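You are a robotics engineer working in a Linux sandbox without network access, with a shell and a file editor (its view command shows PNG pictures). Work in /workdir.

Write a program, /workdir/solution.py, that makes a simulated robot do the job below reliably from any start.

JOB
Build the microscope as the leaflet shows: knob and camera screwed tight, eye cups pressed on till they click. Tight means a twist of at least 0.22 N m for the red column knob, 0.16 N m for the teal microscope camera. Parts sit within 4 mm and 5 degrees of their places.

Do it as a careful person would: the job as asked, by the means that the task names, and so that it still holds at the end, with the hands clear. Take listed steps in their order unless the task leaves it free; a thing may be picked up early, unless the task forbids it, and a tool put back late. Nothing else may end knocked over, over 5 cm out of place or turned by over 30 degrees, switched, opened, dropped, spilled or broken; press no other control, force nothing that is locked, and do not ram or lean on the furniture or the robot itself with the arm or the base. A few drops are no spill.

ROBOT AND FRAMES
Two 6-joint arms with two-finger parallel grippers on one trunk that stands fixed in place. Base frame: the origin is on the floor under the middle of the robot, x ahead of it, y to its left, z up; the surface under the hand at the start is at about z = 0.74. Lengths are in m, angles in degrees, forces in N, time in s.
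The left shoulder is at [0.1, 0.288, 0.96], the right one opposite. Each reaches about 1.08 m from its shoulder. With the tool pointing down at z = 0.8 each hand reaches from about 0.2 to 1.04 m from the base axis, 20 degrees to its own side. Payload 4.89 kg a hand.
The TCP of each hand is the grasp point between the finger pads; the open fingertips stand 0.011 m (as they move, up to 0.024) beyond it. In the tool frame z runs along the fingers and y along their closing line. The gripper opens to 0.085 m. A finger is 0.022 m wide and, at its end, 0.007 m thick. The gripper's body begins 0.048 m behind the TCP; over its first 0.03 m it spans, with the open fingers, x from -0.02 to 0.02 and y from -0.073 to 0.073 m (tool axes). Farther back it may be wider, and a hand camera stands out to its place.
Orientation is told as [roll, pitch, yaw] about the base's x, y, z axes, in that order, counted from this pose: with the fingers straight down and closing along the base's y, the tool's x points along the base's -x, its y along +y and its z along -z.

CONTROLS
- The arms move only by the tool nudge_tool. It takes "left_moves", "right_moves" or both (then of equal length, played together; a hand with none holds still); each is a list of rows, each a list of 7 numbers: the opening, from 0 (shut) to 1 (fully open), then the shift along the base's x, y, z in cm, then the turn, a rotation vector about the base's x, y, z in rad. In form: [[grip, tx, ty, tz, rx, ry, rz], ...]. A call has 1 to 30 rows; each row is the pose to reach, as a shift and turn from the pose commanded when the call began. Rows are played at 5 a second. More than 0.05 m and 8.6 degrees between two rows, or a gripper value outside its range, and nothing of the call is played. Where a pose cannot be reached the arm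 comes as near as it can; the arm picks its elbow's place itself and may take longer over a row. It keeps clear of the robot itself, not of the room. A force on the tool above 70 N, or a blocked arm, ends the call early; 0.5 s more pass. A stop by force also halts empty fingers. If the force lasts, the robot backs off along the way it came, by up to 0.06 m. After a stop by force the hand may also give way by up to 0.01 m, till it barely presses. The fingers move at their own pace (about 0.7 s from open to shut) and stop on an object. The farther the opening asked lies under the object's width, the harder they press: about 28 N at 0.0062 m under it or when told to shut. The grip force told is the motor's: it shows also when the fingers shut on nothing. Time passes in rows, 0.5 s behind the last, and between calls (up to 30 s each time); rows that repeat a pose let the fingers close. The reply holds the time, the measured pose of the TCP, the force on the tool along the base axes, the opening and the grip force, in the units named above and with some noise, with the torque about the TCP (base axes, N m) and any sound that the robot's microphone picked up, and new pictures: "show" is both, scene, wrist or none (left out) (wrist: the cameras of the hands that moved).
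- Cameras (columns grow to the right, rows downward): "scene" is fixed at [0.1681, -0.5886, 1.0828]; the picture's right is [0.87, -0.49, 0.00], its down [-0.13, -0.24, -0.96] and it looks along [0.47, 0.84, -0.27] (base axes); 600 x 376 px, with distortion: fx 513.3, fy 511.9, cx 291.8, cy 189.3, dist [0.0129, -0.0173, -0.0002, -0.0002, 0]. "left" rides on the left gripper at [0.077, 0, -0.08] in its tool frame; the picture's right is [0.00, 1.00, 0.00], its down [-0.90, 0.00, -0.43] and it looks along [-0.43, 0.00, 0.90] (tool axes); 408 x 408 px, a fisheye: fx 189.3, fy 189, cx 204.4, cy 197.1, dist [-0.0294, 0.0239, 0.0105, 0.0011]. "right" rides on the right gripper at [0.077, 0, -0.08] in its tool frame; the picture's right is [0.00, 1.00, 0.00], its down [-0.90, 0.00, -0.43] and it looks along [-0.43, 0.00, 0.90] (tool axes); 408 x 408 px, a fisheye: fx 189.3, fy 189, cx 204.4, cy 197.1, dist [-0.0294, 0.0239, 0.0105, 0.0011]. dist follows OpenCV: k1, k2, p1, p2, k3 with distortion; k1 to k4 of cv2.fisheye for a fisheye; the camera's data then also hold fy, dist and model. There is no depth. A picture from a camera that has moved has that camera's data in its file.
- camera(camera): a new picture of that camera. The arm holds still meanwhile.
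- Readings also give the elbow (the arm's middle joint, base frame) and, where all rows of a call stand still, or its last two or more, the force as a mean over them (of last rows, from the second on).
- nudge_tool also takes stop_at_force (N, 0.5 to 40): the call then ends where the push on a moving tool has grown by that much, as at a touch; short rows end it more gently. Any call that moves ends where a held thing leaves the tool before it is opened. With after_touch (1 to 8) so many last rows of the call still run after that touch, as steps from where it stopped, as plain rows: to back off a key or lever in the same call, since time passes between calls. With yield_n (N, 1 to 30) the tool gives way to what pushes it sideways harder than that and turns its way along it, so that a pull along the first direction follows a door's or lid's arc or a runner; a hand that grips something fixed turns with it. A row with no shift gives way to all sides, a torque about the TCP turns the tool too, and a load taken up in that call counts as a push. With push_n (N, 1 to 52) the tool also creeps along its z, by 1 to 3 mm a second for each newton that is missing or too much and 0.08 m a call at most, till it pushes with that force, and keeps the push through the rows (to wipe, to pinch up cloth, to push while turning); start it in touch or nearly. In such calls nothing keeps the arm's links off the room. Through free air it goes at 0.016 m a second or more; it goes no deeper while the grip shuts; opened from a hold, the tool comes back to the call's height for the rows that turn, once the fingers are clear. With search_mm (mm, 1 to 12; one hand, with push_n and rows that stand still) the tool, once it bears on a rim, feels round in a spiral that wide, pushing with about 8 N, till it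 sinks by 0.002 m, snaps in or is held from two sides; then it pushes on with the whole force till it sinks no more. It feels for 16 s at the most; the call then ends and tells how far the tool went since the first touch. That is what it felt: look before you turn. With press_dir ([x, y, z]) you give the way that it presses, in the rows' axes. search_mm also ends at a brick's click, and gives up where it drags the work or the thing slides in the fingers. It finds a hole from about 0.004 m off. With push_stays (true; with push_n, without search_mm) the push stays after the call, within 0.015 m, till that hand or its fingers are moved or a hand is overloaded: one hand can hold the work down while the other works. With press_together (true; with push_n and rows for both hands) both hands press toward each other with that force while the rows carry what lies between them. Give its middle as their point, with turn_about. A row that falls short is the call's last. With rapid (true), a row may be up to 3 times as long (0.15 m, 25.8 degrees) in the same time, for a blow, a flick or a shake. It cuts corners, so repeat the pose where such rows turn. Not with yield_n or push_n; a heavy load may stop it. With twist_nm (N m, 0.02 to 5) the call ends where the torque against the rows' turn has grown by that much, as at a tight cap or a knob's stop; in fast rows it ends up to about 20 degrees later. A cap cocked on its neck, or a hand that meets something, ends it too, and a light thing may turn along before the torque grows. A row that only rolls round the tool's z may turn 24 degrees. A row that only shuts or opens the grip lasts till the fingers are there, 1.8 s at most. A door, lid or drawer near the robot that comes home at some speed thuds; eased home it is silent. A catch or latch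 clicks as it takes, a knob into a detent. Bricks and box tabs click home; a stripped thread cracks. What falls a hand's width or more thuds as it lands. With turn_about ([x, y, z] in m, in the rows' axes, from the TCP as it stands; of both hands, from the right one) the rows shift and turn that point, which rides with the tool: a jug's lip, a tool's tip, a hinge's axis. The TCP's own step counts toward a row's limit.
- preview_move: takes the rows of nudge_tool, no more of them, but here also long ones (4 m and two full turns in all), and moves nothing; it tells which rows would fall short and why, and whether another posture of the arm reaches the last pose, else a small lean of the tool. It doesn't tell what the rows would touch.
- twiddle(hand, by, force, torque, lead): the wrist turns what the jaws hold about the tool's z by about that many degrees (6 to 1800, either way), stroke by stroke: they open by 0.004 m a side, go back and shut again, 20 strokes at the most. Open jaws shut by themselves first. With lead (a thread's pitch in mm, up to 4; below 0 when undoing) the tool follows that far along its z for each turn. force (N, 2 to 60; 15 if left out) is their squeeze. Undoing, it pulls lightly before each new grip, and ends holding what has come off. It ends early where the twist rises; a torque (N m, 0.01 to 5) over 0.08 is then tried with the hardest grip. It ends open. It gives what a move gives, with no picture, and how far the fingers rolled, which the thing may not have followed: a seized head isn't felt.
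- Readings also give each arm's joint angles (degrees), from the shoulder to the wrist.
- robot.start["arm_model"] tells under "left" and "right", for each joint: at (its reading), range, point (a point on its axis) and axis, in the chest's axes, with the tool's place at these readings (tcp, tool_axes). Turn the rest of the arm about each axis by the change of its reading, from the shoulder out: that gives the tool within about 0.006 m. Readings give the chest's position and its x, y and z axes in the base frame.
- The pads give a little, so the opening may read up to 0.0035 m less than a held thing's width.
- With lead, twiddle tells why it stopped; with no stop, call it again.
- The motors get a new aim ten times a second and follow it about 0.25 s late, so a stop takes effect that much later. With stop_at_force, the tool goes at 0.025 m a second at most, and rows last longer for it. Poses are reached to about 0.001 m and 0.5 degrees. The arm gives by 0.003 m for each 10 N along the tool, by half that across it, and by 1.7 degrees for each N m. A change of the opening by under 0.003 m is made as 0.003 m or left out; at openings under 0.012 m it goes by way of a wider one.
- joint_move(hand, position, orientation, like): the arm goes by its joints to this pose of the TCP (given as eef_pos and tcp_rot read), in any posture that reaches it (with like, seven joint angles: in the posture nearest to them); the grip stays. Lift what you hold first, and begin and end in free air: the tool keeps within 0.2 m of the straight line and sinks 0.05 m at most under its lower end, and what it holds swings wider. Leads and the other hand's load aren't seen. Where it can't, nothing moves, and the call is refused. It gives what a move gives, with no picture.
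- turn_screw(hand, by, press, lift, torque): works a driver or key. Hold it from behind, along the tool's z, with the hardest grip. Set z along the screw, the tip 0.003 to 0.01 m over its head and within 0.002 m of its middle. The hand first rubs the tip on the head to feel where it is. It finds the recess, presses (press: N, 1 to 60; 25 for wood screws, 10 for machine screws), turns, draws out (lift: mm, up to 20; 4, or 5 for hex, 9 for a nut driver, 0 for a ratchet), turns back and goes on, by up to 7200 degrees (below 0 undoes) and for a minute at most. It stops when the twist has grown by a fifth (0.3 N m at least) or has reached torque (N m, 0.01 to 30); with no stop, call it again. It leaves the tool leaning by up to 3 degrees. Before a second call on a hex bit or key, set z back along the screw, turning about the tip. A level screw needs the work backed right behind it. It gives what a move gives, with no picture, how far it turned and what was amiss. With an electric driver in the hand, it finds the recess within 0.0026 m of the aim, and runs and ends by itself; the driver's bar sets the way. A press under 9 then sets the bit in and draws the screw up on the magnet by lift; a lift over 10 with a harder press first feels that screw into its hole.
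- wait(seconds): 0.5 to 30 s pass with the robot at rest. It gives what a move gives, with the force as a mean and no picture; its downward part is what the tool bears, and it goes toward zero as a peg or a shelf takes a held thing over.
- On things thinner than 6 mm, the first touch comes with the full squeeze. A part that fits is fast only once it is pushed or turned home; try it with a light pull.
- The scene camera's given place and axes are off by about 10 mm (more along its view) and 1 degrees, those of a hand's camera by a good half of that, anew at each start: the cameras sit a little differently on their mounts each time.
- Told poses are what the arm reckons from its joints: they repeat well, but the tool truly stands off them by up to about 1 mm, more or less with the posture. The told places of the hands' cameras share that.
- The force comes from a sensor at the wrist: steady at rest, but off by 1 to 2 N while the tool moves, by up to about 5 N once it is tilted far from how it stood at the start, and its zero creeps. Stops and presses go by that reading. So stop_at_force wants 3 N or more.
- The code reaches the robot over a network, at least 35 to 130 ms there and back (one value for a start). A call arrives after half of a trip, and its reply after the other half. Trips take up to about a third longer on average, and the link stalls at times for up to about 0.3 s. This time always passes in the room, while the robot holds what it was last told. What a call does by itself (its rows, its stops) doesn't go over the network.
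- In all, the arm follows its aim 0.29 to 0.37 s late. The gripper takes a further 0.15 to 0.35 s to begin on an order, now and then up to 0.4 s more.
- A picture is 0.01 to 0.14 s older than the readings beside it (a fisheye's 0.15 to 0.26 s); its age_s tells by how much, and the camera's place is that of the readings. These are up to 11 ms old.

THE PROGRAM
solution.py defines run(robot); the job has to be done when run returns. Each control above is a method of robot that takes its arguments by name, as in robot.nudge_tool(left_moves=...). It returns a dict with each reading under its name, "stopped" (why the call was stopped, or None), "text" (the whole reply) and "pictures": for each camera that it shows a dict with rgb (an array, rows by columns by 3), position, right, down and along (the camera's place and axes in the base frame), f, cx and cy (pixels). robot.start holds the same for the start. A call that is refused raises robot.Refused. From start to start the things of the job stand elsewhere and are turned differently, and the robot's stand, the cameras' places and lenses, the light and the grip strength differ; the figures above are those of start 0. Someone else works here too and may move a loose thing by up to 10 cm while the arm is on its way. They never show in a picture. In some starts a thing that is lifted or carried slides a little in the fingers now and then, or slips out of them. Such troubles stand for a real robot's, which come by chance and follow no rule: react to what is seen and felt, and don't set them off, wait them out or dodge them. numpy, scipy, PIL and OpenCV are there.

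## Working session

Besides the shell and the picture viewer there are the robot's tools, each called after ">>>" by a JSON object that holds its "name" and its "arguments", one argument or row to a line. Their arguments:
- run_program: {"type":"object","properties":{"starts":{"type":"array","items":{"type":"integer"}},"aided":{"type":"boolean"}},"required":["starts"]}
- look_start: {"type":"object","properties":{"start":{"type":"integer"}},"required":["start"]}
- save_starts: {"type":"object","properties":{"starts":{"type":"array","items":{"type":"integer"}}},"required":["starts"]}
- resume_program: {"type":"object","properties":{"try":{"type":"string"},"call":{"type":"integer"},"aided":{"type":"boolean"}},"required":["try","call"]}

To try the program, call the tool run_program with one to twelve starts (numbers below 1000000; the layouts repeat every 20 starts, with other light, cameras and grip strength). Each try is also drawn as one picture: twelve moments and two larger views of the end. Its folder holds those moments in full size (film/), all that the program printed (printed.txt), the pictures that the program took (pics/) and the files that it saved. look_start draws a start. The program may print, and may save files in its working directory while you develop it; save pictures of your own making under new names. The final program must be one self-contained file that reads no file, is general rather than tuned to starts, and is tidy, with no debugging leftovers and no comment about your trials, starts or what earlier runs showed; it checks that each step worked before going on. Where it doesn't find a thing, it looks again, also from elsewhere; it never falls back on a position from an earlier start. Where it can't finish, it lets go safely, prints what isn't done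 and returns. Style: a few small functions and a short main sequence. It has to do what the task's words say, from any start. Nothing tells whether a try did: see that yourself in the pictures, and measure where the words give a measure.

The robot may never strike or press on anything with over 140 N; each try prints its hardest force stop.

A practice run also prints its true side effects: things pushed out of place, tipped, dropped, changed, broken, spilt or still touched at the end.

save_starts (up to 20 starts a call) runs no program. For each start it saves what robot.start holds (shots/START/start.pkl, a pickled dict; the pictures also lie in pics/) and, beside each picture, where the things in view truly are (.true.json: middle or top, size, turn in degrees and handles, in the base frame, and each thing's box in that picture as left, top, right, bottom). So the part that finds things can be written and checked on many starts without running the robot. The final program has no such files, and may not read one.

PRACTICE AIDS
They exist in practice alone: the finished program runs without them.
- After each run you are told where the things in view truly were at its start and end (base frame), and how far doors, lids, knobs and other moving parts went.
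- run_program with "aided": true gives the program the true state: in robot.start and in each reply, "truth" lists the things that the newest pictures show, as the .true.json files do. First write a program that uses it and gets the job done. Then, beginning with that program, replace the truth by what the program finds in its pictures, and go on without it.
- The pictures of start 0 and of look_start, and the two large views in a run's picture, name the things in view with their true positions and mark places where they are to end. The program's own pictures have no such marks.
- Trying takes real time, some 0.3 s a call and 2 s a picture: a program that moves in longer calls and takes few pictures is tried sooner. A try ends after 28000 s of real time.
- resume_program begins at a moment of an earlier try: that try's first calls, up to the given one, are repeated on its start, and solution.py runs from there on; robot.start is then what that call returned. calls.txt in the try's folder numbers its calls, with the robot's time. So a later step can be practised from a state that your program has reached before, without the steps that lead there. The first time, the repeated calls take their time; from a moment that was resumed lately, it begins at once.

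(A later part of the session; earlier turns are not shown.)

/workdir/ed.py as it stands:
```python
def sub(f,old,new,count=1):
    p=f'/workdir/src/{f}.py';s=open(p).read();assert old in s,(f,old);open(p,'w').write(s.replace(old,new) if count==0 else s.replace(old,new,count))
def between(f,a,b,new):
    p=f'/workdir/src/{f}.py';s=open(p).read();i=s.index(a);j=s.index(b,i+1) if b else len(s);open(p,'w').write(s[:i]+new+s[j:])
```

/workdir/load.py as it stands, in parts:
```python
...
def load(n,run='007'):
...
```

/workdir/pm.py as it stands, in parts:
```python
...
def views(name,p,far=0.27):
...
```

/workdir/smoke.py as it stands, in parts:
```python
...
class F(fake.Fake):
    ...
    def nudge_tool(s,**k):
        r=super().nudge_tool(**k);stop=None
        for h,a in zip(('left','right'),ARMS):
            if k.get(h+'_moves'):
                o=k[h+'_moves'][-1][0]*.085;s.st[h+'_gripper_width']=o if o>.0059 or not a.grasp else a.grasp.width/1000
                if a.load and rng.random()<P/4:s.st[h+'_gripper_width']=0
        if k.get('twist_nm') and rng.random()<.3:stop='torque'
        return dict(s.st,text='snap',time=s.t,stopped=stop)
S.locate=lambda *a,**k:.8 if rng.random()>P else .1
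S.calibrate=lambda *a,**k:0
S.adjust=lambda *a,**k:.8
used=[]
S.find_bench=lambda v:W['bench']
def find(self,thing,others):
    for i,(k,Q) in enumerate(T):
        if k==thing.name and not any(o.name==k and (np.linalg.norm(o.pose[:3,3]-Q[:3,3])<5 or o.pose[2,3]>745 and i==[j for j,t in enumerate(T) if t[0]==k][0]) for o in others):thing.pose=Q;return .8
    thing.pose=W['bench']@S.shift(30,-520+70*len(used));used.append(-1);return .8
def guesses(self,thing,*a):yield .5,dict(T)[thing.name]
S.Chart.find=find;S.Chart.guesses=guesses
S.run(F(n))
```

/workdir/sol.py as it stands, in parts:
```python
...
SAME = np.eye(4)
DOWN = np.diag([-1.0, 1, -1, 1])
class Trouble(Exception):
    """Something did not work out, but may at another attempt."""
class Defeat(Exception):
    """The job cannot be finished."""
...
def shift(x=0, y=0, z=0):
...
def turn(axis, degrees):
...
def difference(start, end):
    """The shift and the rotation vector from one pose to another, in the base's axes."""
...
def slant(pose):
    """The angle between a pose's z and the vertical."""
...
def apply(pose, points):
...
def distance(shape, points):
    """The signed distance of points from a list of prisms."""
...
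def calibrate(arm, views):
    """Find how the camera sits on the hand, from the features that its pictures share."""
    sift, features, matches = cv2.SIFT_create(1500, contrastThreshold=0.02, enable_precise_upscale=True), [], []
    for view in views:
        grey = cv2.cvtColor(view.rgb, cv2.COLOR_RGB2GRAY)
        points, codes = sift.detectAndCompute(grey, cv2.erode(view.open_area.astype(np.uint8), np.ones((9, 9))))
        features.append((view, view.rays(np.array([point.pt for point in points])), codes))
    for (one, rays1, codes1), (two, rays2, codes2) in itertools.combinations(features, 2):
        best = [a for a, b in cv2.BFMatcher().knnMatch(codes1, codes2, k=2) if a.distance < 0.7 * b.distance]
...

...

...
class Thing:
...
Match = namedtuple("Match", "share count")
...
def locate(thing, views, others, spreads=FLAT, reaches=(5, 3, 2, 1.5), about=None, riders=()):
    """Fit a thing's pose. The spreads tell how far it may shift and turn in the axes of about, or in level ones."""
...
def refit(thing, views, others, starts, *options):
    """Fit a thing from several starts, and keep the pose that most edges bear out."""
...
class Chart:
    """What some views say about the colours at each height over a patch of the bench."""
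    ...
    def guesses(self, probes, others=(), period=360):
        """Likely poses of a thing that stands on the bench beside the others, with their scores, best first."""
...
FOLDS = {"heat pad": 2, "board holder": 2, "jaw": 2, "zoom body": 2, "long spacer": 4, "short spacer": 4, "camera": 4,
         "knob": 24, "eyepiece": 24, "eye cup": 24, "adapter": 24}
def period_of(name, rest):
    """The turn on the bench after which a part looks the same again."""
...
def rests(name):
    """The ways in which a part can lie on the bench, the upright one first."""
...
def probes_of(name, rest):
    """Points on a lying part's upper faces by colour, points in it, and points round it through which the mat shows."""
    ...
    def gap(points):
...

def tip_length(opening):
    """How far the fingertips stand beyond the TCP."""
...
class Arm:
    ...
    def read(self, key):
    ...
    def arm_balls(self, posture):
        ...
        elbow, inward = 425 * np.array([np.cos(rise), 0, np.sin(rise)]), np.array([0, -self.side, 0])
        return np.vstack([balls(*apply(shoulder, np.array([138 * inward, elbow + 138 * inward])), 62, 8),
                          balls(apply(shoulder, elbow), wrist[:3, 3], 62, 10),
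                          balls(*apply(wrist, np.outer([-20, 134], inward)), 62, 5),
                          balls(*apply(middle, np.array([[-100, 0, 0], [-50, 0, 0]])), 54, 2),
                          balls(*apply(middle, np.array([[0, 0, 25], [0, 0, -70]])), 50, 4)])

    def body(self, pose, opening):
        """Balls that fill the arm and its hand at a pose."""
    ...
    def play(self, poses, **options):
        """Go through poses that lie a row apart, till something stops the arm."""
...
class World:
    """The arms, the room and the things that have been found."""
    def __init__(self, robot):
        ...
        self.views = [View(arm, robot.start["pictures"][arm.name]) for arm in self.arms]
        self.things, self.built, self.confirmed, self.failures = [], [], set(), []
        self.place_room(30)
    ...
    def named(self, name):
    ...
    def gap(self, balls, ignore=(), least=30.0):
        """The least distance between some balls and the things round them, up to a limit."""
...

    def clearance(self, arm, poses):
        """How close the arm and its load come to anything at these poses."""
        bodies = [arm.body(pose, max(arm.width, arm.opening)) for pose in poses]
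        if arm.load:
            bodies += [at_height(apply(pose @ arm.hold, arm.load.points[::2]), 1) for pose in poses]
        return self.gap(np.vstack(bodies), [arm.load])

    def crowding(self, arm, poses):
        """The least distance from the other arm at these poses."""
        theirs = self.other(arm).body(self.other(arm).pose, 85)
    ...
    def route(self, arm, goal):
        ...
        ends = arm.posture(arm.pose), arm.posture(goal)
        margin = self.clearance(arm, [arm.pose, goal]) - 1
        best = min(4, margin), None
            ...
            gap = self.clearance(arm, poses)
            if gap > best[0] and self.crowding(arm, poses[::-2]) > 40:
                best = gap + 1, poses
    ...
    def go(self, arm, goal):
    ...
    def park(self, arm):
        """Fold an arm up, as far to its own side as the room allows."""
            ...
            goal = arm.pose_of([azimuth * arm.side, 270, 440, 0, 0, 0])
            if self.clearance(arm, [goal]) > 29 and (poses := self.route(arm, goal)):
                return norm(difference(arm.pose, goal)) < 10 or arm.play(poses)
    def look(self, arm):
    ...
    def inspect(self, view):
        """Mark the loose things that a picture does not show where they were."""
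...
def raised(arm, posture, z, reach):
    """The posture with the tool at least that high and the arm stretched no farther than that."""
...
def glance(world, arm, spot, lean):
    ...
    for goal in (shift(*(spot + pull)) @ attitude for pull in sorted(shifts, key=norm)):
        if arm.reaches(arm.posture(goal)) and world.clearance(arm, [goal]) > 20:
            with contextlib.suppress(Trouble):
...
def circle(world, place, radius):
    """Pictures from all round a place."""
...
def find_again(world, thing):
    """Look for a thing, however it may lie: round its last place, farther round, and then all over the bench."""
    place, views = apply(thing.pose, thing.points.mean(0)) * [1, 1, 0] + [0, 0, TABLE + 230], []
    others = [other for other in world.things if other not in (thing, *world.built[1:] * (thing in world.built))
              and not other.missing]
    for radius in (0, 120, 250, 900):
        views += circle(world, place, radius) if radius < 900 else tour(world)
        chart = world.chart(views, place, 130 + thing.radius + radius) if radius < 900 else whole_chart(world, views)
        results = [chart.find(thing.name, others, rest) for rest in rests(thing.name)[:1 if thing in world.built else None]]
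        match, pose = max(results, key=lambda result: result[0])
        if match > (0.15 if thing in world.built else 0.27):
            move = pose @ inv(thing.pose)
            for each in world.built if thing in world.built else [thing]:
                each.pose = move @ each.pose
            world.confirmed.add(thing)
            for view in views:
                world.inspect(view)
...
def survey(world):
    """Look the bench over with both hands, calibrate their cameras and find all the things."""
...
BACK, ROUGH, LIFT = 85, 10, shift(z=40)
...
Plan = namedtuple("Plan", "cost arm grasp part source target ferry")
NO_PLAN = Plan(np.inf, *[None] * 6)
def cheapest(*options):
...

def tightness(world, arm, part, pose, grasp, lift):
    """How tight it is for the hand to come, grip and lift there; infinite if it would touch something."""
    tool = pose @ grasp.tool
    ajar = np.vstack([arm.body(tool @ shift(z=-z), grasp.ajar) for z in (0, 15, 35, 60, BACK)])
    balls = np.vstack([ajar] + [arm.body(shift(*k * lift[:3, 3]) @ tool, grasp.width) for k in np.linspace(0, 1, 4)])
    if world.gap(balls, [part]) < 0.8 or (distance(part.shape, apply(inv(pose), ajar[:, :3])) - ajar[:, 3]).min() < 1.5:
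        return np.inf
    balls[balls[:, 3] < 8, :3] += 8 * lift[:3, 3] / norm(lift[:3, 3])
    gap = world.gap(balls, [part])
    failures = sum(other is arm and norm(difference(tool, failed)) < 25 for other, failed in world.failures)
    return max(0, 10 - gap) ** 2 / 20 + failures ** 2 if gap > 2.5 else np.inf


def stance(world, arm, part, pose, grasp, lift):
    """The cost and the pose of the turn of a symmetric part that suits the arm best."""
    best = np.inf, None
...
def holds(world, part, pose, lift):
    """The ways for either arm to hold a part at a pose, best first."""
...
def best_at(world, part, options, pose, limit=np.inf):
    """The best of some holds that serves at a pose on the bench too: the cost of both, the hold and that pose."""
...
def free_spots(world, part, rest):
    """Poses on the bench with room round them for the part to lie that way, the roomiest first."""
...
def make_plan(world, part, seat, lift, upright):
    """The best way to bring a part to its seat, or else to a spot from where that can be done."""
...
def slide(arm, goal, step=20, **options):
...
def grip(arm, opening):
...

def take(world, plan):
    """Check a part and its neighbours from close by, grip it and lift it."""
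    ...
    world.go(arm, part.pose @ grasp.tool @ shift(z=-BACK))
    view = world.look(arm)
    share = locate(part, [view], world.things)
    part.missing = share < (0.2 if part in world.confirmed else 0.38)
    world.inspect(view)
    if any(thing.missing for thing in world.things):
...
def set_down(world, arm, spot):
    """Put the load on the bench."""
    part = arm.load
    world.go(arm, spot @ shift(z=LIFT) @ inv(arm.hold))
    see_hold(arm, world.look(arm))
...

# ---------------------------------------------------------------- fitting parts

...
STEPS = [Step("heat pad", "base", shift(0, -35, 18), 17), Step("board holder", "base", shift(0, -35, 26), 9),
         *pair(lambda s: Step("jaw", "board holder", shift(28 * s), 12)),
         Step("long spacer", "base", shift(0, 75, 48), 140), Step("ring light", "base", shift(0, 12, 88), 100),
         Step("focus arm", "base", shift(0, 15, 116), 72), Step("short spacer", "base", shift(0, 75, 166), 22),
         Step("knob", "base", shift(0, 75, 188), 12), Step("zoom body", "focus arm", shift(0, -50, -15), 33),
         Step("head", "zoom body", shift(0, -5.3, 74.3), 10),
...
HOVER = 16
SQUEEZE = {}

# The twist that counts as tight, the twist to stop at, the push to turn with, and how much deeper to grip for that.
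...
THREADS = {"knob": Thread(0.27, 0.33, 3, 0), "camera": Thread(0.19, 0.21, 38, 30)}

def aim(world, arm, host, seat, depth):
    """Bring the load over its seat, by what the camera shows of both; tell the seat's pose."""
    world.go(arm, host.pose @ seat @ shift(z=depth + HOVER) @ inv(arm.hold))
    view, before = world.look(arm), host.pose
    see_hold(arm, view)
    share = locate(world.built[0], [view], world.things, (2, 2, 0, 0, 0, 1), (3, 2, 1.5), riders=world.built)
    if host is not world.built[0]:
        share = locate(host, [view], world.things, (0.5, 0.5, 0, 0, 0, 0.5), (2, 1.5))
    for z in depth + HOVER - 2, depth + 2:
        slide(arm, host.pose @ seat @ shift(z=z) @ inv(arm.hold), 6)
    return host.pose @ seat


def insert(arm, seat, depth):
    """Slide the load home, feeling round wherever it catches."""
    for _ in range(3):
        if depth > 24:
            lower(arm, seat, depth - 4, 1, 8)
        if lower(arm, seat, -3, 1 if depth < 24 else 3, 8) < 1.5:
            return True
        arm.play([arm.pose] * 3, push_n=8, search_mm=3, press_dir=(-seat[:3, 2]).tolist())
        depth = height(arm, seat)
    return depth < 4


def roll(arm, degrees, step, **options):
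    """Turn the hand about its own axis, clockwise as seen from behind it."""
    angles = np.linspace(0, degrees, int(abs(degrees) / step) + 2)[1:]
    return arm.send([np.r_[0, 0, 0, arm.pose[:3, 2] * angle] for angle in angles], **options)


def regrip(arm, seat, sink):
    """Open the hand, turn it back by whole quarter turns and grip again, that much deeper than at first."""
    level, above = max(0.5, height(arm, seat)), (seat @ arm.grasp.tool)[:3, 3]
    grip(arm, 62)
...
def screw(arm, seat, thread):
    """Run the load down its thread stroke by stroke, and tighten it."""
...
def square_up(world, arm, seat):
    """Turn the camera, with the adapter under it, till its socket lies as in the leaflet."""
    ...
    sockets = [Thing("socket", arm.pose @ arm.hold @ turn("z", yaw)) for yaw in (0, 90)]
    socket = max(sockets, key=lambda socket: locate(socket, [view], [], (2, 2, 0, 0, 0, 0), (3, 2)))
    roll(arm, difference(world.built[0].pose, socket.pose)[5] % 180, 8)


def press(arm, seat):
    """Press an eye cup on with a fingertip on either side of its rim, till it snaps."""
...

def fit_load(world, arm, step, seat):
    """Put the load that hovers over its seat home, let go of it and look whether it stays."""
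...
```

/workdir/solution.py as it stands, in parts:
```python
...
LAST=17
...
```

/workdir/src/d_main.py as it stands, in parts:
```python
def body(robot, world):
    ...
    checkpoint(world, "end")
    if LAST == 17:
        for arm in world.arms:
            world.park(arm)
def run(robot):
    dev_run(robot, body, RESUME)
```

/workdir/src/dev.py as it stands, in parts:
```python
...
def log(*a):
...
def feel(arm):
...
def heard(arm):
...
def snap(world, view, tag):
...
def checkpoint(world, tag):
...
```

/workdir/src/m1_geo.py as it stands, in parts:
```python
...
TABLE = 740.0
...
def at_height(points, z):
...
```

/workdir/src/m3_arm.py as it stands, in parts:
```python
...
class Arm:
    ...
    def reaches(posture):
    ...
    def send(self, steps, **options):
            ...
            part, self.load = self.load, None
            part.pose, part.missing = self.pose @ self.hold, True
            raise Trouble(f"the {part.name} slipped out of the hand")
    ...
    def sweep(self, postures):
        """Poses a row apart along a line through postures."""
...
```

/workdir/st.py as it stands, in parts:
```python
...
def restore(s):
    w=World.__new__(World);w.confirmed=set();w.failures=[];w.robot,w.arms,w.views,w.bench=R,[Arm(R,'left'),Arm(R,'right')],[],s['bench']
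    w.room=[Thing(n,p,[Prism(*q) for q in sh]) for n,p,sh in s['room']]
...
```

```bash
cd /workdir && export OMP_NUM_THREADS=1 OPENBLAS_NUM_THREADS=1 && python - <<'E'
from ed import *
between('m5_plan','def tightness(','def stance(','''def tightness(world, arm, part, pose, grasp, lift):
    """How tight it is for the hand to come, grip and lift there; infinite if it would touch something."""
    tool = pose @ grasp.tool
    ajar = np.vstack([arm.body(tool @ shift(z=-z), grasp.ajar) for z in (0, 15, 35, 60, BACK)])
    balls = np.vstack([ajar] + [arm.body(shift(*k * lift[:3, 3]) @ tool, grasp.width) for k in np.linspace(0, 1, 4)])
    bare = balls - np.outer(balls[:, 3] > 45, [0, 0, 0, SLEEVE])
    if world.gap(bare, [part]) < 0.8 or (distance(part.shape, apply(inv(pose), ajar[:, :3])) - ajar[:, 3]).min() < 1.5:
        return np.inf
    for each in balls, bare:
        each[each[:, 3] < 8, :3] += 8 * lift[:3, 3] / norm(lift[:3, 3])
    failures = sum(other is arm and norm(difference(tool, failed)) < 25 for other, failed in world.failures)
    return max(0, 10 - world.gap(balls, [part])) ** 2 / 20 + failures ** 2 if world.gap(bare, [part]) > 2.5 else np.inf


''')
sub('m3_arm','''def tip_length(''','''# The arm's links are taken to be this much thicker than they are.
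SLEEVE = 13


def tip_length(''')
sub('m3_arm','''np.array([138 * inward, elbow + 138 * inward])), 62, 8),
                          balls(apply(shoulder, elbow), wrist[:3, 3], 62, 10),
                          balls(*apply(wrist, np.outer([-20, 134], inward)), 62, 5),
                          balls(*apply(middle, np.array([[-100, 0, 0], [-50, 0, 0]])), 54, 2),
                          balls(*apply(middle, np.array([[0, 0, 25], [0, 0, -70]])), 50, 4)])''','''np.array([138 * inward, elbow + 138 * inward])), 60 + SLEEVE, 8),
                          balls(apply(shoulder, elbow), wrist[:3, 3], 48 + SLEEVE, 10),
                          balls(*apply(wrist, np.outer([-10, 134], inward)), 48 + SLEEVE, 5),
                          balls(*apply(middle, np.array([[-100, 0, 0], [-50, 0, 0]])), 45 + SLEEVE, 2),
                          balls(*apply(middle, np.array([[0, 0, 20], [0, 0, -60]])), 43 + SLEEVE, 4)])''')
sub('m4_world','self.crowding(arm, poses[::-2]) > 40','self.crowding(arm, poses[::-2]) > 20')
open('src/m5_plan.py','a').write('''

def plan_clearing(world, part, seat, lift, upright):
    """A way to move aside a neighbour that keeps the hand from a part."""
    middle, loose = apply(part.pose, part.points.mean(0)), set(world.things[2:]) - {part, *world.built}
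    for other in sorted(loose, key=lambda other: norm(other.pose[:3, 3] - middle))[:4]:
        pose, other.pose = other.pose, SAME
        helps = make_plan(world, part, seat, lift, upright).arm
        other.pose = pose
        pickings = holds(world, other, pose, LIFT) if helps else []
        for spot in free_spots(world, other, SAME) if pickings else ():
            cost, picking, target = best_at(world, other, pickings, spot) if norm(spot[:3, 3] - middle) > 200 else [None] * 3
            if picking:
                return Plan(cost, picking.arm, picking.grasp, other, picking.pose, target, True)
    return NO_PLAN
''')
between('m6_task','def take(','# ---------------------------------------------------------------- fitting parts','''def see_part(world, view, part):
    """Fit a part on the bench to a close view; mark it as missing if it matches badly, or better somewhere near."""
    others = [other for other in world.things if other is not part]
    match = locate(part, [view], others)
    part.missing = match.share < 0.36
    if slant(part.pose) < 1:
        chart = world.chart([view], part.pose[:3, 3], 60)
        rival = Thing(part.name, next(chart.guesses(probes_of(part.name, SAME), others, period_of(part.name, SAME)))[1])
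        count = locate(rival, [view], others).count
        part.missing |= count > 1.3 * match.count
        log("rival", count, match.count, difference(part.pose, rival.pose))  #D
    return match


def take(world, plan):
    """Check a part and its neighbours from close by, and grip it."""
    arm, grasp, part = plan.arm, plan.grasp, plan.part
    part.pose, arm.opening, arm.grasp = plan.source, grasp.ajar, grasp
    world.go(arm, part.pose @ grasp.tool @ shift(z=-BACK))
    view = world.look(arm)
    match = see_part(world, view, part)
    log("before grasp", match.share, difference(plan.source, part.pose)); snap(world, view, "pre")  #D
    if part in world.confirmed and match.share < 0.36:
        part.pose, part.missing = plan.source, match.share < 0.2
    world.inspect(view)
    if any(thing.missing for thing in world.things):
        raise Trouble("something is not where it was")
    tool = part.pose @ grasp.tool
    slide(arm, tool @ shift(z=20 - BACK))
    blocked = slide(arm, tool, stop_at_force=6)
    if not blocked:
        grip(arm, SQUEEZE.get(part.name, 0))
    log("gripped", blocked, arm.width, arm.read("grip_force"), feel(arm), difference(arm.pose, tool))  #D
    if blocked or abs(arm.width - grasp.width) > 3.8:
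        grip(arm, grasp.ajar)
        slide(arm, tool @ shift(z=-BACK))
        part.missing = True
        raise Trouble(f"the hand did not get hold of the {part.name}")
    arm.load, arm.hold, arm.source = part, inv(arm.pose) @ part.pose, part.pose


def see_hold(arm, view):
    """Find how the load sits in the hand: as it was gripped, unless a slid pose matches clearly better."""
    part, gripped = arm.load, arm.pose @ arm.hold
    slid = Thing(part.name, gripped)
    starts = [arm.pose @ shift(z=z) @ turn("y", tilt) @ arm.hold for z, tilt in ((0, 0), (6, 0), (0, 8), (0, -8))]
    loose = refit(slid, [view], [], starts, (3, 1, 5, 1, 6, 1), (6, 4, 3, 2, 1.5), arm.pose)
    firm = refit(part, [view], [], [gripped], (2, 1, 0, 0, 0, 0), (3, 2, 1.5), arm.pose)
    log("hold", firm.share, firm.count, difference(SAME, inv(arm.pose) @ part.pose @ inv(arm.hold))[:2], "loose", loose.share, loose.count, difference(SAME, inv(arm.pose) @ slid.pose @ inv(arm.hold)), arm.width, "SLID" * bool(loose.count > 1.3 * firm.count))  #D
    if loose.count > 1.3 * firm.count:
        part.pose = slid.pose
    arm.hold = inv(arm.pose) @ part.pose


def height(arm, seat):
    return (inv(seat) @ arm.pose @ arm.hold)[2, 3]


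def lower(arm, seat, z, step, force):
    """Move the load along its seat's axis to a height, or till it bears; tell the height that it got to."""
    slide(arm, shift(*(z - height(arm, seat)) * seat[:3, 2]) @ arm.pose, step, stop_at_force=force)
    log("lower", z, "at", difference(SAME, inv(seat) @ arm.pose @ arm.hold), feel(arm), heard(arm)[:30])  #D
    return height(arm, seat)


def release(arm, opening):
    part, arm.load = arm.load, None
    part.pose = arm.pose @ arm.hold
    grip(arm, opening)
    slide(arm, arm.pose @ shift(z=-BACK))


def set_down(world, arm, spot):
    """Put the load on the bench."""
    part = arm.load
    world.go(arm, LIFT @ spot @ inv(arm.hold))
    view = world.look(arm)
    see_hold(arm, view)
    snap(world, view, "carry")  #D
    slide(arm, shift(z=18) @ spot @ inv(arm.hold))
    slide(arm, shift(z=-8) @ spot @ inv(arm.hold), 2, stop_at_force=4)
    log("lowered", difference(spot, arm.pose @ arm.hold), feel(arm))  #D
    release(arm, arm.grasp.ajar)
    part.pose, view = spot, world.look(arm)
    match = see_part(world, view, part)
    log("set down", match.share, part.missing, difference(spot, part.pose)); snap(world, view, "down")  #D


''')
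sub('m6_task','''SQUEEZE = {}
''','''
# The opening to hold a soft part with, so that it stays round.
SQUEEZE = {"eye cup": 31.5}
''')
between('m6_task','def aim(','def roll(','''def aim(world, arm, host, seat, depth):
    """Bring the load over its seat, by what the camera shows of both; tell the seat's pose."""
    world.go(arm, host.pose @ seat @ shift(z=depth + HOVER) @ inv(arm.hold))
    view, base = world.look(arm), world.built[0]
    before = host.pose  #D
    see_hold(arm, view)
    match = locate(base, [view], world.things, (2, 2, 0, 0, 0, 1), (3, 2, 1.5), riders=world.built)
    log("stack", match.share, difference(SAME, inv(before) @ host.pose)); snap(world, view, "hover")  #D
    if match.share < 0.2 and base not in world.confirmed:
        base.missing = True
        raise Trouble("the microscope is not where it was")
    if host is not base:
        match = locate(host, [view], world.things, (0.5, 0.5, 0, 0, 0, 0.5), (2, 1.5), host.pose)
        log("host", match.share, difference(SAME, inv(before) @ host.pose))  #D
    for z in depth + HOVER - 2, depth + 2:
        slide(arm, host.pose @ seat @ shift(z=z) @ inv(arm.hold), 6)
    return host.pose @ seat


def insert(arm, seat, depth):
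    """Slide the load home, feeling round wherever it catches."""
    level = depth
    for _ in range(3):
        if level > 24:
            lower(arm, seat, level - 4, 1, 8)
        if lower(arm, seat, -3, 1 if level < 24 else 3, 8) < 1.5:
            return True
        arm.play([arm.pose] * 3, push_n=8, search_mm=3, press_dir=(-seat[:3, 2]).tolist())
        level = height(arm, seat)
        log("search", difference(SAME, inv(seat) @ arm.pose @ arm.hold), feel(arm), heard(arm))  #D
    return level < np.clip(depth / 3, 4, 10)


''')
sub('m6_task','''    socket = max(sockets, key=lambda socket: locate(socket, [view], [], (2, 2, 0, 0, 0, 0), (3, 2)))
    log("socket", [locate(s, [view], [], (2, 2, 0, 0, 0, 0), (3, 2)) for s in sockets], difference(world.built[0].pose, socket.pose))  #D
''','''    match = refit(socket, [view], [], [socket.pose, socket.pose @ turn("z", 90)], (2, 2, 0, 0, 0, 0), (3, 2))
    log("socket", match.share, difference(world.built[0].pose, socket.pose))  #D
''')
sub('m6_task','''    view = world.look(arm)
    snap(world, view, "socket")  #D
    sockets = [Thing("socket", arm.pose @ arm.hold @ turn("z", yaw)) for yaw in (0, 90)]
''','''    view, socket = world.look(arm), Thing("socket", arm.pose @ arm.hold)
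    snap(world, view, "socket")  #D
''')
between('m6_task','def fit_load(',None,'''def on_seat(world, views, part, seat):
    """Fit a part to pictures of its seat; tell whether it is there, if only loosely."""
    start = seat @ turn("z", difference(SAME, inv(seat) @ part.pose)[5])
    match = refit(part, views, world.things, [start, start @ shift(z=6)], (1, 1, 3, 2, 2, 2), (4, 3, 2, 1.5), start)
    log("on seat", match.share, difference(SAME, inv(start) @ part.pose))  #D
    return match.share > 0.36


def fit_load(world, arm, step, seat):
    """Put the load that hovers over its seat home, let go of it and look whether it stays."""
    part, before = arm.load, arm.pose
    if part.name in THREADS:
        if not screw(arm, seat, THREADS[part.name]):
            raise Defeat(f"the {part.name} did not get tight")
        if part.name == "camera":
            square_up(world, arm, seat)
    elif not (lower(arm, seat, -1, 1, 6) < 3.5 if part.name == "eye cup" else insert(arm, seat, step.depth)):
        lower(arm, seat, step.depth + HOVER, 4, 15)
        raise Trouble(f"the {part.name} did not go in")
    release(arm, arm.grasp.ajar)
    if part.name == "eye cup" and not press(arm, seat):
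        log("NO SNAP")  #D
        print("An eye cup was pressed on, but not heard to click.")
    view, left = world.look(arm), shift(*seat[:3, 3] - part.pose[:3, 3]) @ part.pose
    part.missing = not on_seat(world, [view], part, seat)
    snap(world, view, "post")  #D
    if part.missing or (inv(seat) @ part.pose)[2, 3] > 3.5 or slant(inv(seat) @ part.pose) > 4.5:
        raise Trouble(f"the {part.name} does not sit right")
    part.pose = left
    match = locate(part, [view], world.things, (1, 1, 0.3, 0.5, 0.5, 1), (3, 2, 1.5), left)
    log("released", match.share, difference(SAME, inv(left) @ part.pose))  #D
    world.built.append(part)
    world.inspect(view)


def host_of(world, step):
    hosts = [thing for thing in world.built if thing.name == step.host]
    host = hosts[sum(thing.name == step.part for thing in world.built) % len(hosts)]
    if FOLDS.get(host.name) == 2 and abs(difference(host.pose, world.built[0].pose)[5]) > 90:
        host.pose = host.pose @ turn("z", 180)
    return host


def is_at(part, seat, depth):
    x, y, z = (inv(seat) @ part.pose)[:3, 3]
    return np.hypot(x, y) < 5 and -5 < z < depth + 4


def choose(world, step, seat):
    """The plan for a step; a part that is on its seat already comes first."""
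    parts = [part for part in world.named(step.part) if part not in world.built]
    parts = [part for part in parts if is_at(part, seat, step.depth)] or parts
    for planner in make_plan, plan_clearing:
        plan = cheapest(*(planner(world, part, seat, step.depth + HOVER, part.name in THREADS) for part in parts))
        if plan.arm:
            log("plan", plan.cost, plan.arm.name, plan.part.name, difference(DOWN, plan.grasp.tool), plan.grasp.width, "FERRY" * plan.ferry, slant(plan.source), slant(plan.target))  #D
            return plan
    raise Defeat(f"the {step.part} is out of reach")


def carry_out(world, step, plan, host):
    """Fit a step's part, or bring a part to a better spot."""
    take(world, plan)
    if is_at(plan.part, plan.target, step.depth) and not plan.ferry:
        return fit_load(world, plan.arm, step, plan.target)
    slide(plan.arm, LIFT @ plan.arm.pose)
    if plan.ferry:
        return set_down(world, plan.arm, plan.target)
    return fit_load(world, plan.arm, step, aim(world, plan.arm, host, inv(host.pose) @ plan.target, step.depth))


def tidy(world, step, seat):
    """Put back what a hand still holds, and find what is missing."""
    for arm in world.arms:
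        if arm.load:
            set_down(world, arm, arm.source)
    while missing := [thing for thing in world.things if thing.missing]:
        thing, pose = missing[0], missing[0].pose
        thing.missing = False
        world.confirmed.add(thing)
        if thing.name == step.part and norm((pose - seat)[:2, 3]) < 60:
            if on_seat(world, circle(world, seat[:3, 3] + [0, 0, step.depth + 110], 0), thing, seat):
                continue
            thing.pose = pose
        if not find_again(world, thing) and thing.name == step.part:
            raise Defeat(f"the {thing.name} is not to be found")


def build(world, step):
    """Do one step of the leaflet, in several attempts if need be."""
    count, world.confirmed, world.failures = len(world.built), set(), []
    for _ in range(14):
        checkpoint(world, "==== " + step.part)  #D
        try:
            tidy(world, step, host_of(world, step).pose @ step.seat)
            host = host_of(world, step)
            plan = choose(world, step, host.pose @ step.seat)
            world.failures += [(plan.arm, pose @ plan.grasp.tool) for pose in (plan.source, plan.target)]
            carry_out(world, step, plan, host)
        except Trouble as trouble:
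            log("TROUBLE", trouble)  #D
            print(f"{step.part}: {trouble}")
        if len(world.built) > count:
            return
    raise Defeat(f"the {step.part} could not be fitted")
''')
sub('m6_task','    part, before = arm.load, arm.pose\n','    part = arm.load\n')
sub('m4_world','''            world.confirmed.add(thing)
            for view in views:''','''            for view in views:''')
sub('m5_plan','''    failures = sum(other is arm and norm(difference(tool, failed)) < 25 for other, failed in world.failures)
    return max(0, 10 - world.gap(balls, [part])) ** 2 / 20 + failures ** 2 if''','''    tries = sum(other is arm and norm(difference(tool, tried)) < 15 for other, tried in world.tried)
    return max(0, 10 - world.gap(balls, [part])) ** 2 / 20 + tries * (tries - 1) / 2 if''')
for f in 'm4_world','m6_task','dev': sub(f,'.failures','.tried',0)
E
sed -i 's/w.failures/w.tried/' st.py
cat > src/m7_main.py <<'E'


# ---------------------------------------------------------------- the job

def clear_off(world):
    """Put down what the hands hold, or else let go of it where it rests, and draw them away."""
    for arm in world.arms:
        with contextlib.suppress(Trouble):
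            if arm.load and arm.load.name in THREADS and norm(arm.pose[:2, 3] - arm.load.pose[:2, 3]) < 5 and False:
                release(arm, arm.grasp.ajar)
            if arm.load:
                set_down(world, arm, arm.source)
        with contextlib.suppress(Trouble):
            world.park(arm)


def run(robot):
    world = World(robot)
    try:
        survey(world)
        for step in STEPS:
            build(world, step)
        print("The microscope is built.")
    except (Defeat, Trouble, robot.Refused) as reason:
        print(f"Stopped, as {reason}. Not fitted:", ", ".join(step.part for step in STEPS[max(0, len(world.built) - 1):]))
    clear_off(world)
E
python - <<'E'
from ed import *
sub('m7_main','''            if arm.load and arm.load.name in THREADS and norm(arm.pose[:2, 3] - arm.load.pose[:2, 3]) < 5 and False:
                release(arm, arm.grasp.ajar)
''','')
sub('m7_main','Put down what the hands hold, or else let go of it where it rests, and draw them away.','Put down what the hands hold, and draw them away.')
sub('m6_task','''THREADS[part.name]):
            raise Defeat''','''THREADS[part.name]):
            release(arm, arm.grasp.ajar)
            raise Defeat''')
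E
python mk.py 17; (python t_plan.py 0 2 4 8 12 15  & python t_plan.py 7 16 17 18 19 10; wait) 2>&1 | sort -n; python -m pyflakes sol.py
```

```text
0 heat  l3.5/10/50 | jaw l4.9/40/40 | ring  l9.8/-50/28 | short l3.1/-20/36 27
2 board l3.5/-30/50 | jaw l3.2/-30/16 | ring  Fl6.6/-10/28 l3.3/-10/28 | knob Fl4.1/-20/34 l0.1/0/34 | head l8.5/-30/30 41
4 ring  l8.9/-30/40 22
7 ring  Fl6.3/10/28 l2.8/-10/28 | head Fl12.2/-50/30 l0.2/0/56 23
8 board l7.1/-30/39 | ring  l6.3/-30/28 | knob Fl4.4/-20/34 l0.0/0/34 | head r8.7/-30/30 29
10 ring  l8.9/-30/40 18
12 ring  r9.2/-30/40 | eyepi r3.0/-30/30 | eye c r3.0/-30/34 13
15 jaw l4.0/-30/40 | head l6.3/-30/30 19
16 heat  l8.4/10/50 | jaw l3.0/-30/16 | long  l6.8/-40/36 | head l6.0/-30/30 21
17 board l7.2/-30/39 | jaw l4.0/-20/40 | ring  l3.7/-20/28 | head Fr6.0/-10/56 l1.0/0/56 28
18 ring  l3.7/-30/28 16
19 heat  #### | eye c r3.0/-10/34 17
python3.13: No module named pyflakes
```

```bash
cd /workdir && export OMP_NUM_THREADS=1 OPENBLAS_NUM_THREADS=1 && python - <<'E'
from ed import *
sub('m3_arm','part.pose, part.missing = self.pose @ self.hold, True','part.pose, part.missing = shift(*(self.pose @ self.hold)[:2, 3], TABLE), True')
between('m4_world','    def clearance(','    def crowding(','''    def clearance(self, arm, poses):
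        """How close the arm's links, and its hand with the load, come to anything at these poses."""
        bodies = [arm.body(pose, max(arm.width, arm.opening)) for pose in poses]
        if arm.load:
            bodies += [at_height(apply(pose @ arm.hold, arm.load.points[::2]), 1) for pose in poses]
        bodies = np.vstack(bodies)
        return np.array([self.gap(bodies[which], [arm.load]) for which in (bodies[:, 3] > 45, bodies[:, 3] <= 45)])

''')
between('m4_world','        margin = self.clearance(','    def go(','''        margins, best = self.clearance(arm, [arm.pose, goal]) - 1, (0, None)
        lifts = [[raised(arm, end, z, reach) for end in ends]
                 for reach in (800, 550, 380) for z in (900, 970, 1040, 1110, 1180)] + [[]]
        for vias in lifts if arm.reaches(ends[1]) else ():
            poses = arm.sweep([ends[0], *vias, ends[1]])
            gaps = self.clearance(arm, poses)
            spare = (gaps.clip(None, 15) - margins.clip(None, [-4, 4])).min()
            if (spare > best[0] or (gaps > margins.clip(None, 15)).all()) and self.crowding(arm, poses[::-2]) > 20:
                best = spare + 1, poses
                if (gaps > margins.clip(None, 15)).all():
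                    break
        return best[1]

''')
sub('m4_world','if self.clearance(arm, [goal]) > 29 and','if self.clearance(arm, [goal]).min() > 25 and')
sub('m4_world','world.clearance(arm, [goal]) > 20:','(world.clearance(arm, [goal]) > [10, 20]).all():')
sub('m4_world','''    others = [other for other in world.things if other not in (thing, *world.built[1:] * (thing in world.built))
              and not other.missing]
''','''    group, least = (world.built, 0.15) if thing in world.built else ([thing], 0.27)
    others = [other for other in world.things if other not in group and not other.missing]
''')
sub('m4_world','''rests(thing.name)[:1 if thing in world.built else None]]''','''([SAME] if group is world.built else rests(thing.name))]''')
sub('m4_world','''        if match > (0.15 if thing in world.built else 0.27):
            move = pose @ inv(thing.pose)
            for each in world.built if thing in world.built else [thing]:''','''        if match > least:
            move = pose @ inv(thing.pose)
            for each in group:''')
sub('m6_task','count > 1.3 * match.count','count > (2 if part in world.confirmed else 1.3) * match.count')
between('m6_task','def on_seat(','def fit_load(','''def on_seat(world, views, part, seat):
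    """Fit a part to pictures of its seat; tell whether it is there, if only loosely."""
    start = seat @ turn("z", difference(SAME, inv(seat) @ part.pose)[5])
    match = refit(part, views, world.things, [start, start @ shift(z=6)], (1, 1, 3, 2, 2, 2), (4, 3, 2, 1.5), start)
    log("on seat", len(views), match.share, difference(SAME, inv(start) @ part.pose))  #D
    return match.share > (0.36 if len(views) == 1 else 0.28)


def sits_right(world, views, part, seat):
    trial = Thing(part.name, part.pose)
    part.pose, pose = SAME, part.pose
    found = on_seat(world, views, trial, seat)
    part.pose = pose
    return found and (inv(seat) @ trial.pose)[2, 3] < 3.2 and slant(inv(seat) @ trial.pose) < 4.5


def seat_views(world, step, seat):
    return circle(world, seat[:3, 3] + [0, -10, step.depth + 110], 0)


''')
between('m6_task','    view, left = world.look(arm)','def host_of(','''    part.pose, views = shift(*seat[:3, 3] - part.pose[:3, 3]) @ part.pose, [world.look(arm)]
    snap(world, views[0], "post")  #D
    if not sits_right(world, views, part, seat) and not sits_right(world, views + seat_views(world, step, seat), part, seat):
        part.missing = True
        raise Trouble(f"the {part.name} does not sit right")
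    before = part.pose  #D
    match = locate(part, views, world.things, (1, 1, 0.3, 0.5, 0.5, 1), (3, 2, 1.5), part.pose)
    log("released", match.share, difference(SAME, inv(before) @ part.pose))  #D
    world.built.append(part)
    world.inspect(views[0])


''')
between('m6_task','def on_seat(','def seat_views(','''def look_at_seat(world, views, part, seat):
    """The pose of a part on its seat, if the pictures show it there, though perhaps only loosely."""
    start = seat @ turn("z", difference(SAME, inv(seat) @ part.pose)[5])
    trial, others = Thing(part.name, start), set(world.things) - {part}
    match = refit(trial, views, others, [start, start @ shift(z=6)], (1, 1, 3, 2, 2, 2), (4, 3, 2, 1.5), start)
    log("on seat", len(views), match.share, difference(SAME, inv(start) @ trial.pose))  #D
    return trial.pose if match.share > (0.36 if len(views) == 1 else 0.28) else None


def sits_right(world, views, part, seat):
    pose = look_at_seat(world, views, part, seat)
    return pose is not None and (inv(seat) @ pose)[2, 3] < 3.2 and slant(inv(seat) @ pose) < 4.5


''')
between('m6_task','def tidy(','def build(','''def tidy(world, step, seat):
    """Put back what a hand still holds, free the hands and find what is missing."""
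    for arm in world.arms:
        if arm.load:
            set_down(world, arm, arm.source)
        elif arm.grasp and world.clearance(arm, [arm.pose])[1] < 2:
            grip(arm, arm.grasp.ajar)
            slide(arm, arm.pose @ shift(z=-BACK))
    while thing := next((thing for thing in world.things if thing.missing), None):
        thing.missing, wanted = False, thing.name == step.part
        world.confirmed.add(thing)
        near = wanted and norm((thing.pose - seat)[:2, 3]) < 60
        if near and (pose := look_at_seat(world, seat_views(world, step, seat), thing, seat)) is not None:
            thing.pose = pose
        elif not find_again(world, thing) and wanted:
            raise Defeat(f"the {thing.name} is not to be found")


''')
sub('m6_task','seat[:3, 3] + [0, -10, step.depth + 110]','seat[:3, 3] + [0, 0, step.depth + 110]')
sub('d_main','''    if LAST == 17:
        for arm in world.arms:
            world.park(arm)
''','''    if LAST == 17:
        clear_off(world)
''')
s=open('smoke.py').read()
s=s.replace("S.locate=lambda *a,**k:.8 if rng.random()>P else .1","S.locate=lambda *a,**k:S.Match(.8 if rng.random()>P else .1,50)").replace("S.adjust=lambda *a,**k:.8","S.adjust=lambda *a,**k:S.Match(.8,50)")
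i=s.index('def find(self');j=s.index('S.Chart.find=')
s=s[:i]+'''def find(self,name,others,rest=S.SAME):
    if rest is not S.SAME:return .1,rest
    for i,(k,Q) in enumerate(T):
        if k==name and not any(o.name==k and (np.linalg.norm(o.pose[:3,3]-Q[:3,3])<5 or o.pose[2,3]>745 and i==[j for j,t in enumerate(T) if t[0]==k][0]) for o in others):return .8,Q
    used.append(-1);return .8,W['bench']@S.shift(30,-590+70*len(used))
def guesses(self,probes,*a):
    yield .5,dict(T)['leaflet' if 'white' in probes else 'power supply']
'''+s[j:]
s=s.replace("S.run(F(n))","F.Refused=type('Refused',(Exception,),{})\nS.run(F(n))").replace("o>.0059 or","o>.0059 and abs(o-.0315)>1e-5 or")
open('smoke.py','w').write(s)
E
python mk.py 17; (python smoke.py 12 0 & python smoke.py 4 0.08; wait) 2>&1 | tail -30; tail -3 /tmp/smoke12/log.txt /tmp/smoke4/log.txt; grep -c . /tmp/smoke4/log.txt
```

```text
    build(world, step)
    ~~~~~^^^^^^^^^^^^^
  File "/workdir/solution.py", line 1430, in build
    carry_out(world, step, plan, host)
    ~~~~~~~~~^^^^^^^^^^^^^^^^^^^^^^^^^
  File "/workdir/solution.py", line 1399, in carry_out
    return fit_load(world, plan.arm, step, aim(world, plan.arm, host, inv(host.pose) @ plan.target, step.depth))
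  File "/workdir/solution.py", line 1344, in fit_load
    raise Defeat(f"the {part.name} did not get tight")
S.Defeat: the knob did not get tight

calls 312 cpu 17
heat pad: something is not where it was
heat pad: the microscope is not where it was
board holder: something is not where it was
board holder: the board holder slipped out of the hand
jaw: something is not where it was
jaw: something is not where it was
long spacer: something is not where it was
focus arm: the microscope is not where it was
focus arm: the focus arm slipped out of the hand
knob: the knob slipped out of the hand
knob: the knob slipped out of the hand
zoom body: something is not where it was
eyepiece: the eyepiece slipped out of the hand
eye cup: something is not where it was
eye cup: something is not where it was
adapter: the microscope is not where it was
camera: the camera slipped out of the hand
calls 970 cpu 78
418tail: option used in invalid context -- 3
```

```bash
cd /workdir && ls && wc -l src/*.py && tail -30 /tmp/smoke12/log.txt
```

```text
M.npy
a.txt
an.py
an2.py
an3.py
ba.py
bench0.py
build.sh
cal.json
cal2.py
ed.py
fake.py
fit3.py
fit4.py
g.py
geo.py
leaf.py
lib0.py
load.py
mk.py
mkworlds.py
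mounts.pkl
mounts2.pkl
ortho.py
pics
pm.json
pm.py
runs
shots
smoke.py
sol.py
solution.py
src
src_old
st.py
start0
t.py
t1.py
t2.py
t3.py
t_adj.py
t_col.py
t_dbg.py
t_find.py
t_obs.py
t_plan.py
t_sl.py
t_ver.py
t_why.py
top.py
tr.py
v
vw.py
wall.py
worlds.pkl
   21 src/d_cam.py
   22 src/d_common.py
   30 src/d_exp.py
   12 src/d_main.py
   20 src/d_room.py
   51 src/d_survey.py
   68 src/dev.py
  119 src/m1_geo.py
   51 src/m1b_parts.py
   73 src/m2_view.py
  180 src/m2b_fit.py
  170 src/m2c_find.py
  124 src/m3_arm.py
  198 src/m4_world.py
  173 src/m5_plan.py
  348 src/m6_task.py
   24 src/m7_main.py
 1684 total
 227  402.9 stroke [0.00 0.00 0.50] -160.00 [0.00 0.00 0.00 0.00 0.00 0.00] 33.60 snap
 233  414.7 stroke [0.00 0.00 0.50] -160.00 [0.00 0.00 0.00 0.00 0.00 0.00] 33.60 snap
 239  426.5 stroke [0.00 0.00 0.50] -160.00 [0.00 0.00 0.00 0.00 0.00 0.00] 33.60 snap
 245  436.3 tighten 0.00 0.50 78.00 [0.00 0.00 0.00 0.00 0.00 0.00] 33.60 snap
 251  445.1 stroke [0.00 0.00 0.50] -160.00 [0.00 0.00 0.00 0.00 0.00 0.00] 33.60 snap
 257  456.9 stroke [0.00 0.00 0.50] -160.00 [0.00 0.00 0.00 0.00 0.00 0.00] 33.60 snap
 263  468.7 stroke [0.00 0.00 0.50] -160.00 [0.00 0.00 0.00 0.00 0.00 0.00] 33.60 snap
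 269  478.5 tighten 0.00 0.50 78.00 [0.00 0.00 0.00 0.00 0.00 0.00] 33.60 snap
 275  487.3 stroke [0.00 0.00 0.50] -160.00 [0.00 0.00 0.00 0.00 0.00 0.00] 33.60 snap
 281  499.1 stroke [0.00 0.00 0.50] -160.00 [0.00 0.00 0.00 0.00 0.00 0.00] 33.60 snap
 287  508.9 tighten 0.00 0.50 78.00 [0.00 0.00 0.00 0.00 0.00 0.00] 33.60 snap
 293  517.7 stroke [0.00 0.00 0.50] -160.00 [0.00 0.00 0.00 0.00 0.00 0.00] 33.60 snap
 299  527.5 tighten 0.00 0.50 78.00 [0.00 0.00 0.00 0.00 0.00 0.00] 33.60 snap
 305  536.3 stroke [0.00 0.00 0.50] -160.00 [0.00 0.00 0.00 0.00 0.00 0.00] 33.60 snap
 312  545.6 Traceback (most recent call last):
  File "/workdir/solution.py", line 1523, in dev_run
    body(_R, world)
    ~~~~^^^^^^^^^^^
  File "/workdir/solution.py", line 1537, in body
    build(world, step)
    ~~~~~^^^^^^^^^^^^^
  File "/workdir/solution.py", line 1430, in build
    carry_out(world, step, plan, host)
    ~~~~~~~~~^^^^^^^^^^^^^^^^^^^^^^^^^
  File "/workdir/solution.py", line 1399, in carry_out
    return fit_load(world, plan.arm, step, aim(world, plan.arm, host, inv(host.pose) @ plan.target, step.depth))
  File "/workdir/solution.py", line 1344, in fit_load
    raise Defeat(f"the {part.name} did not get tight")
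S.Defeat: the knob did not get tight
```

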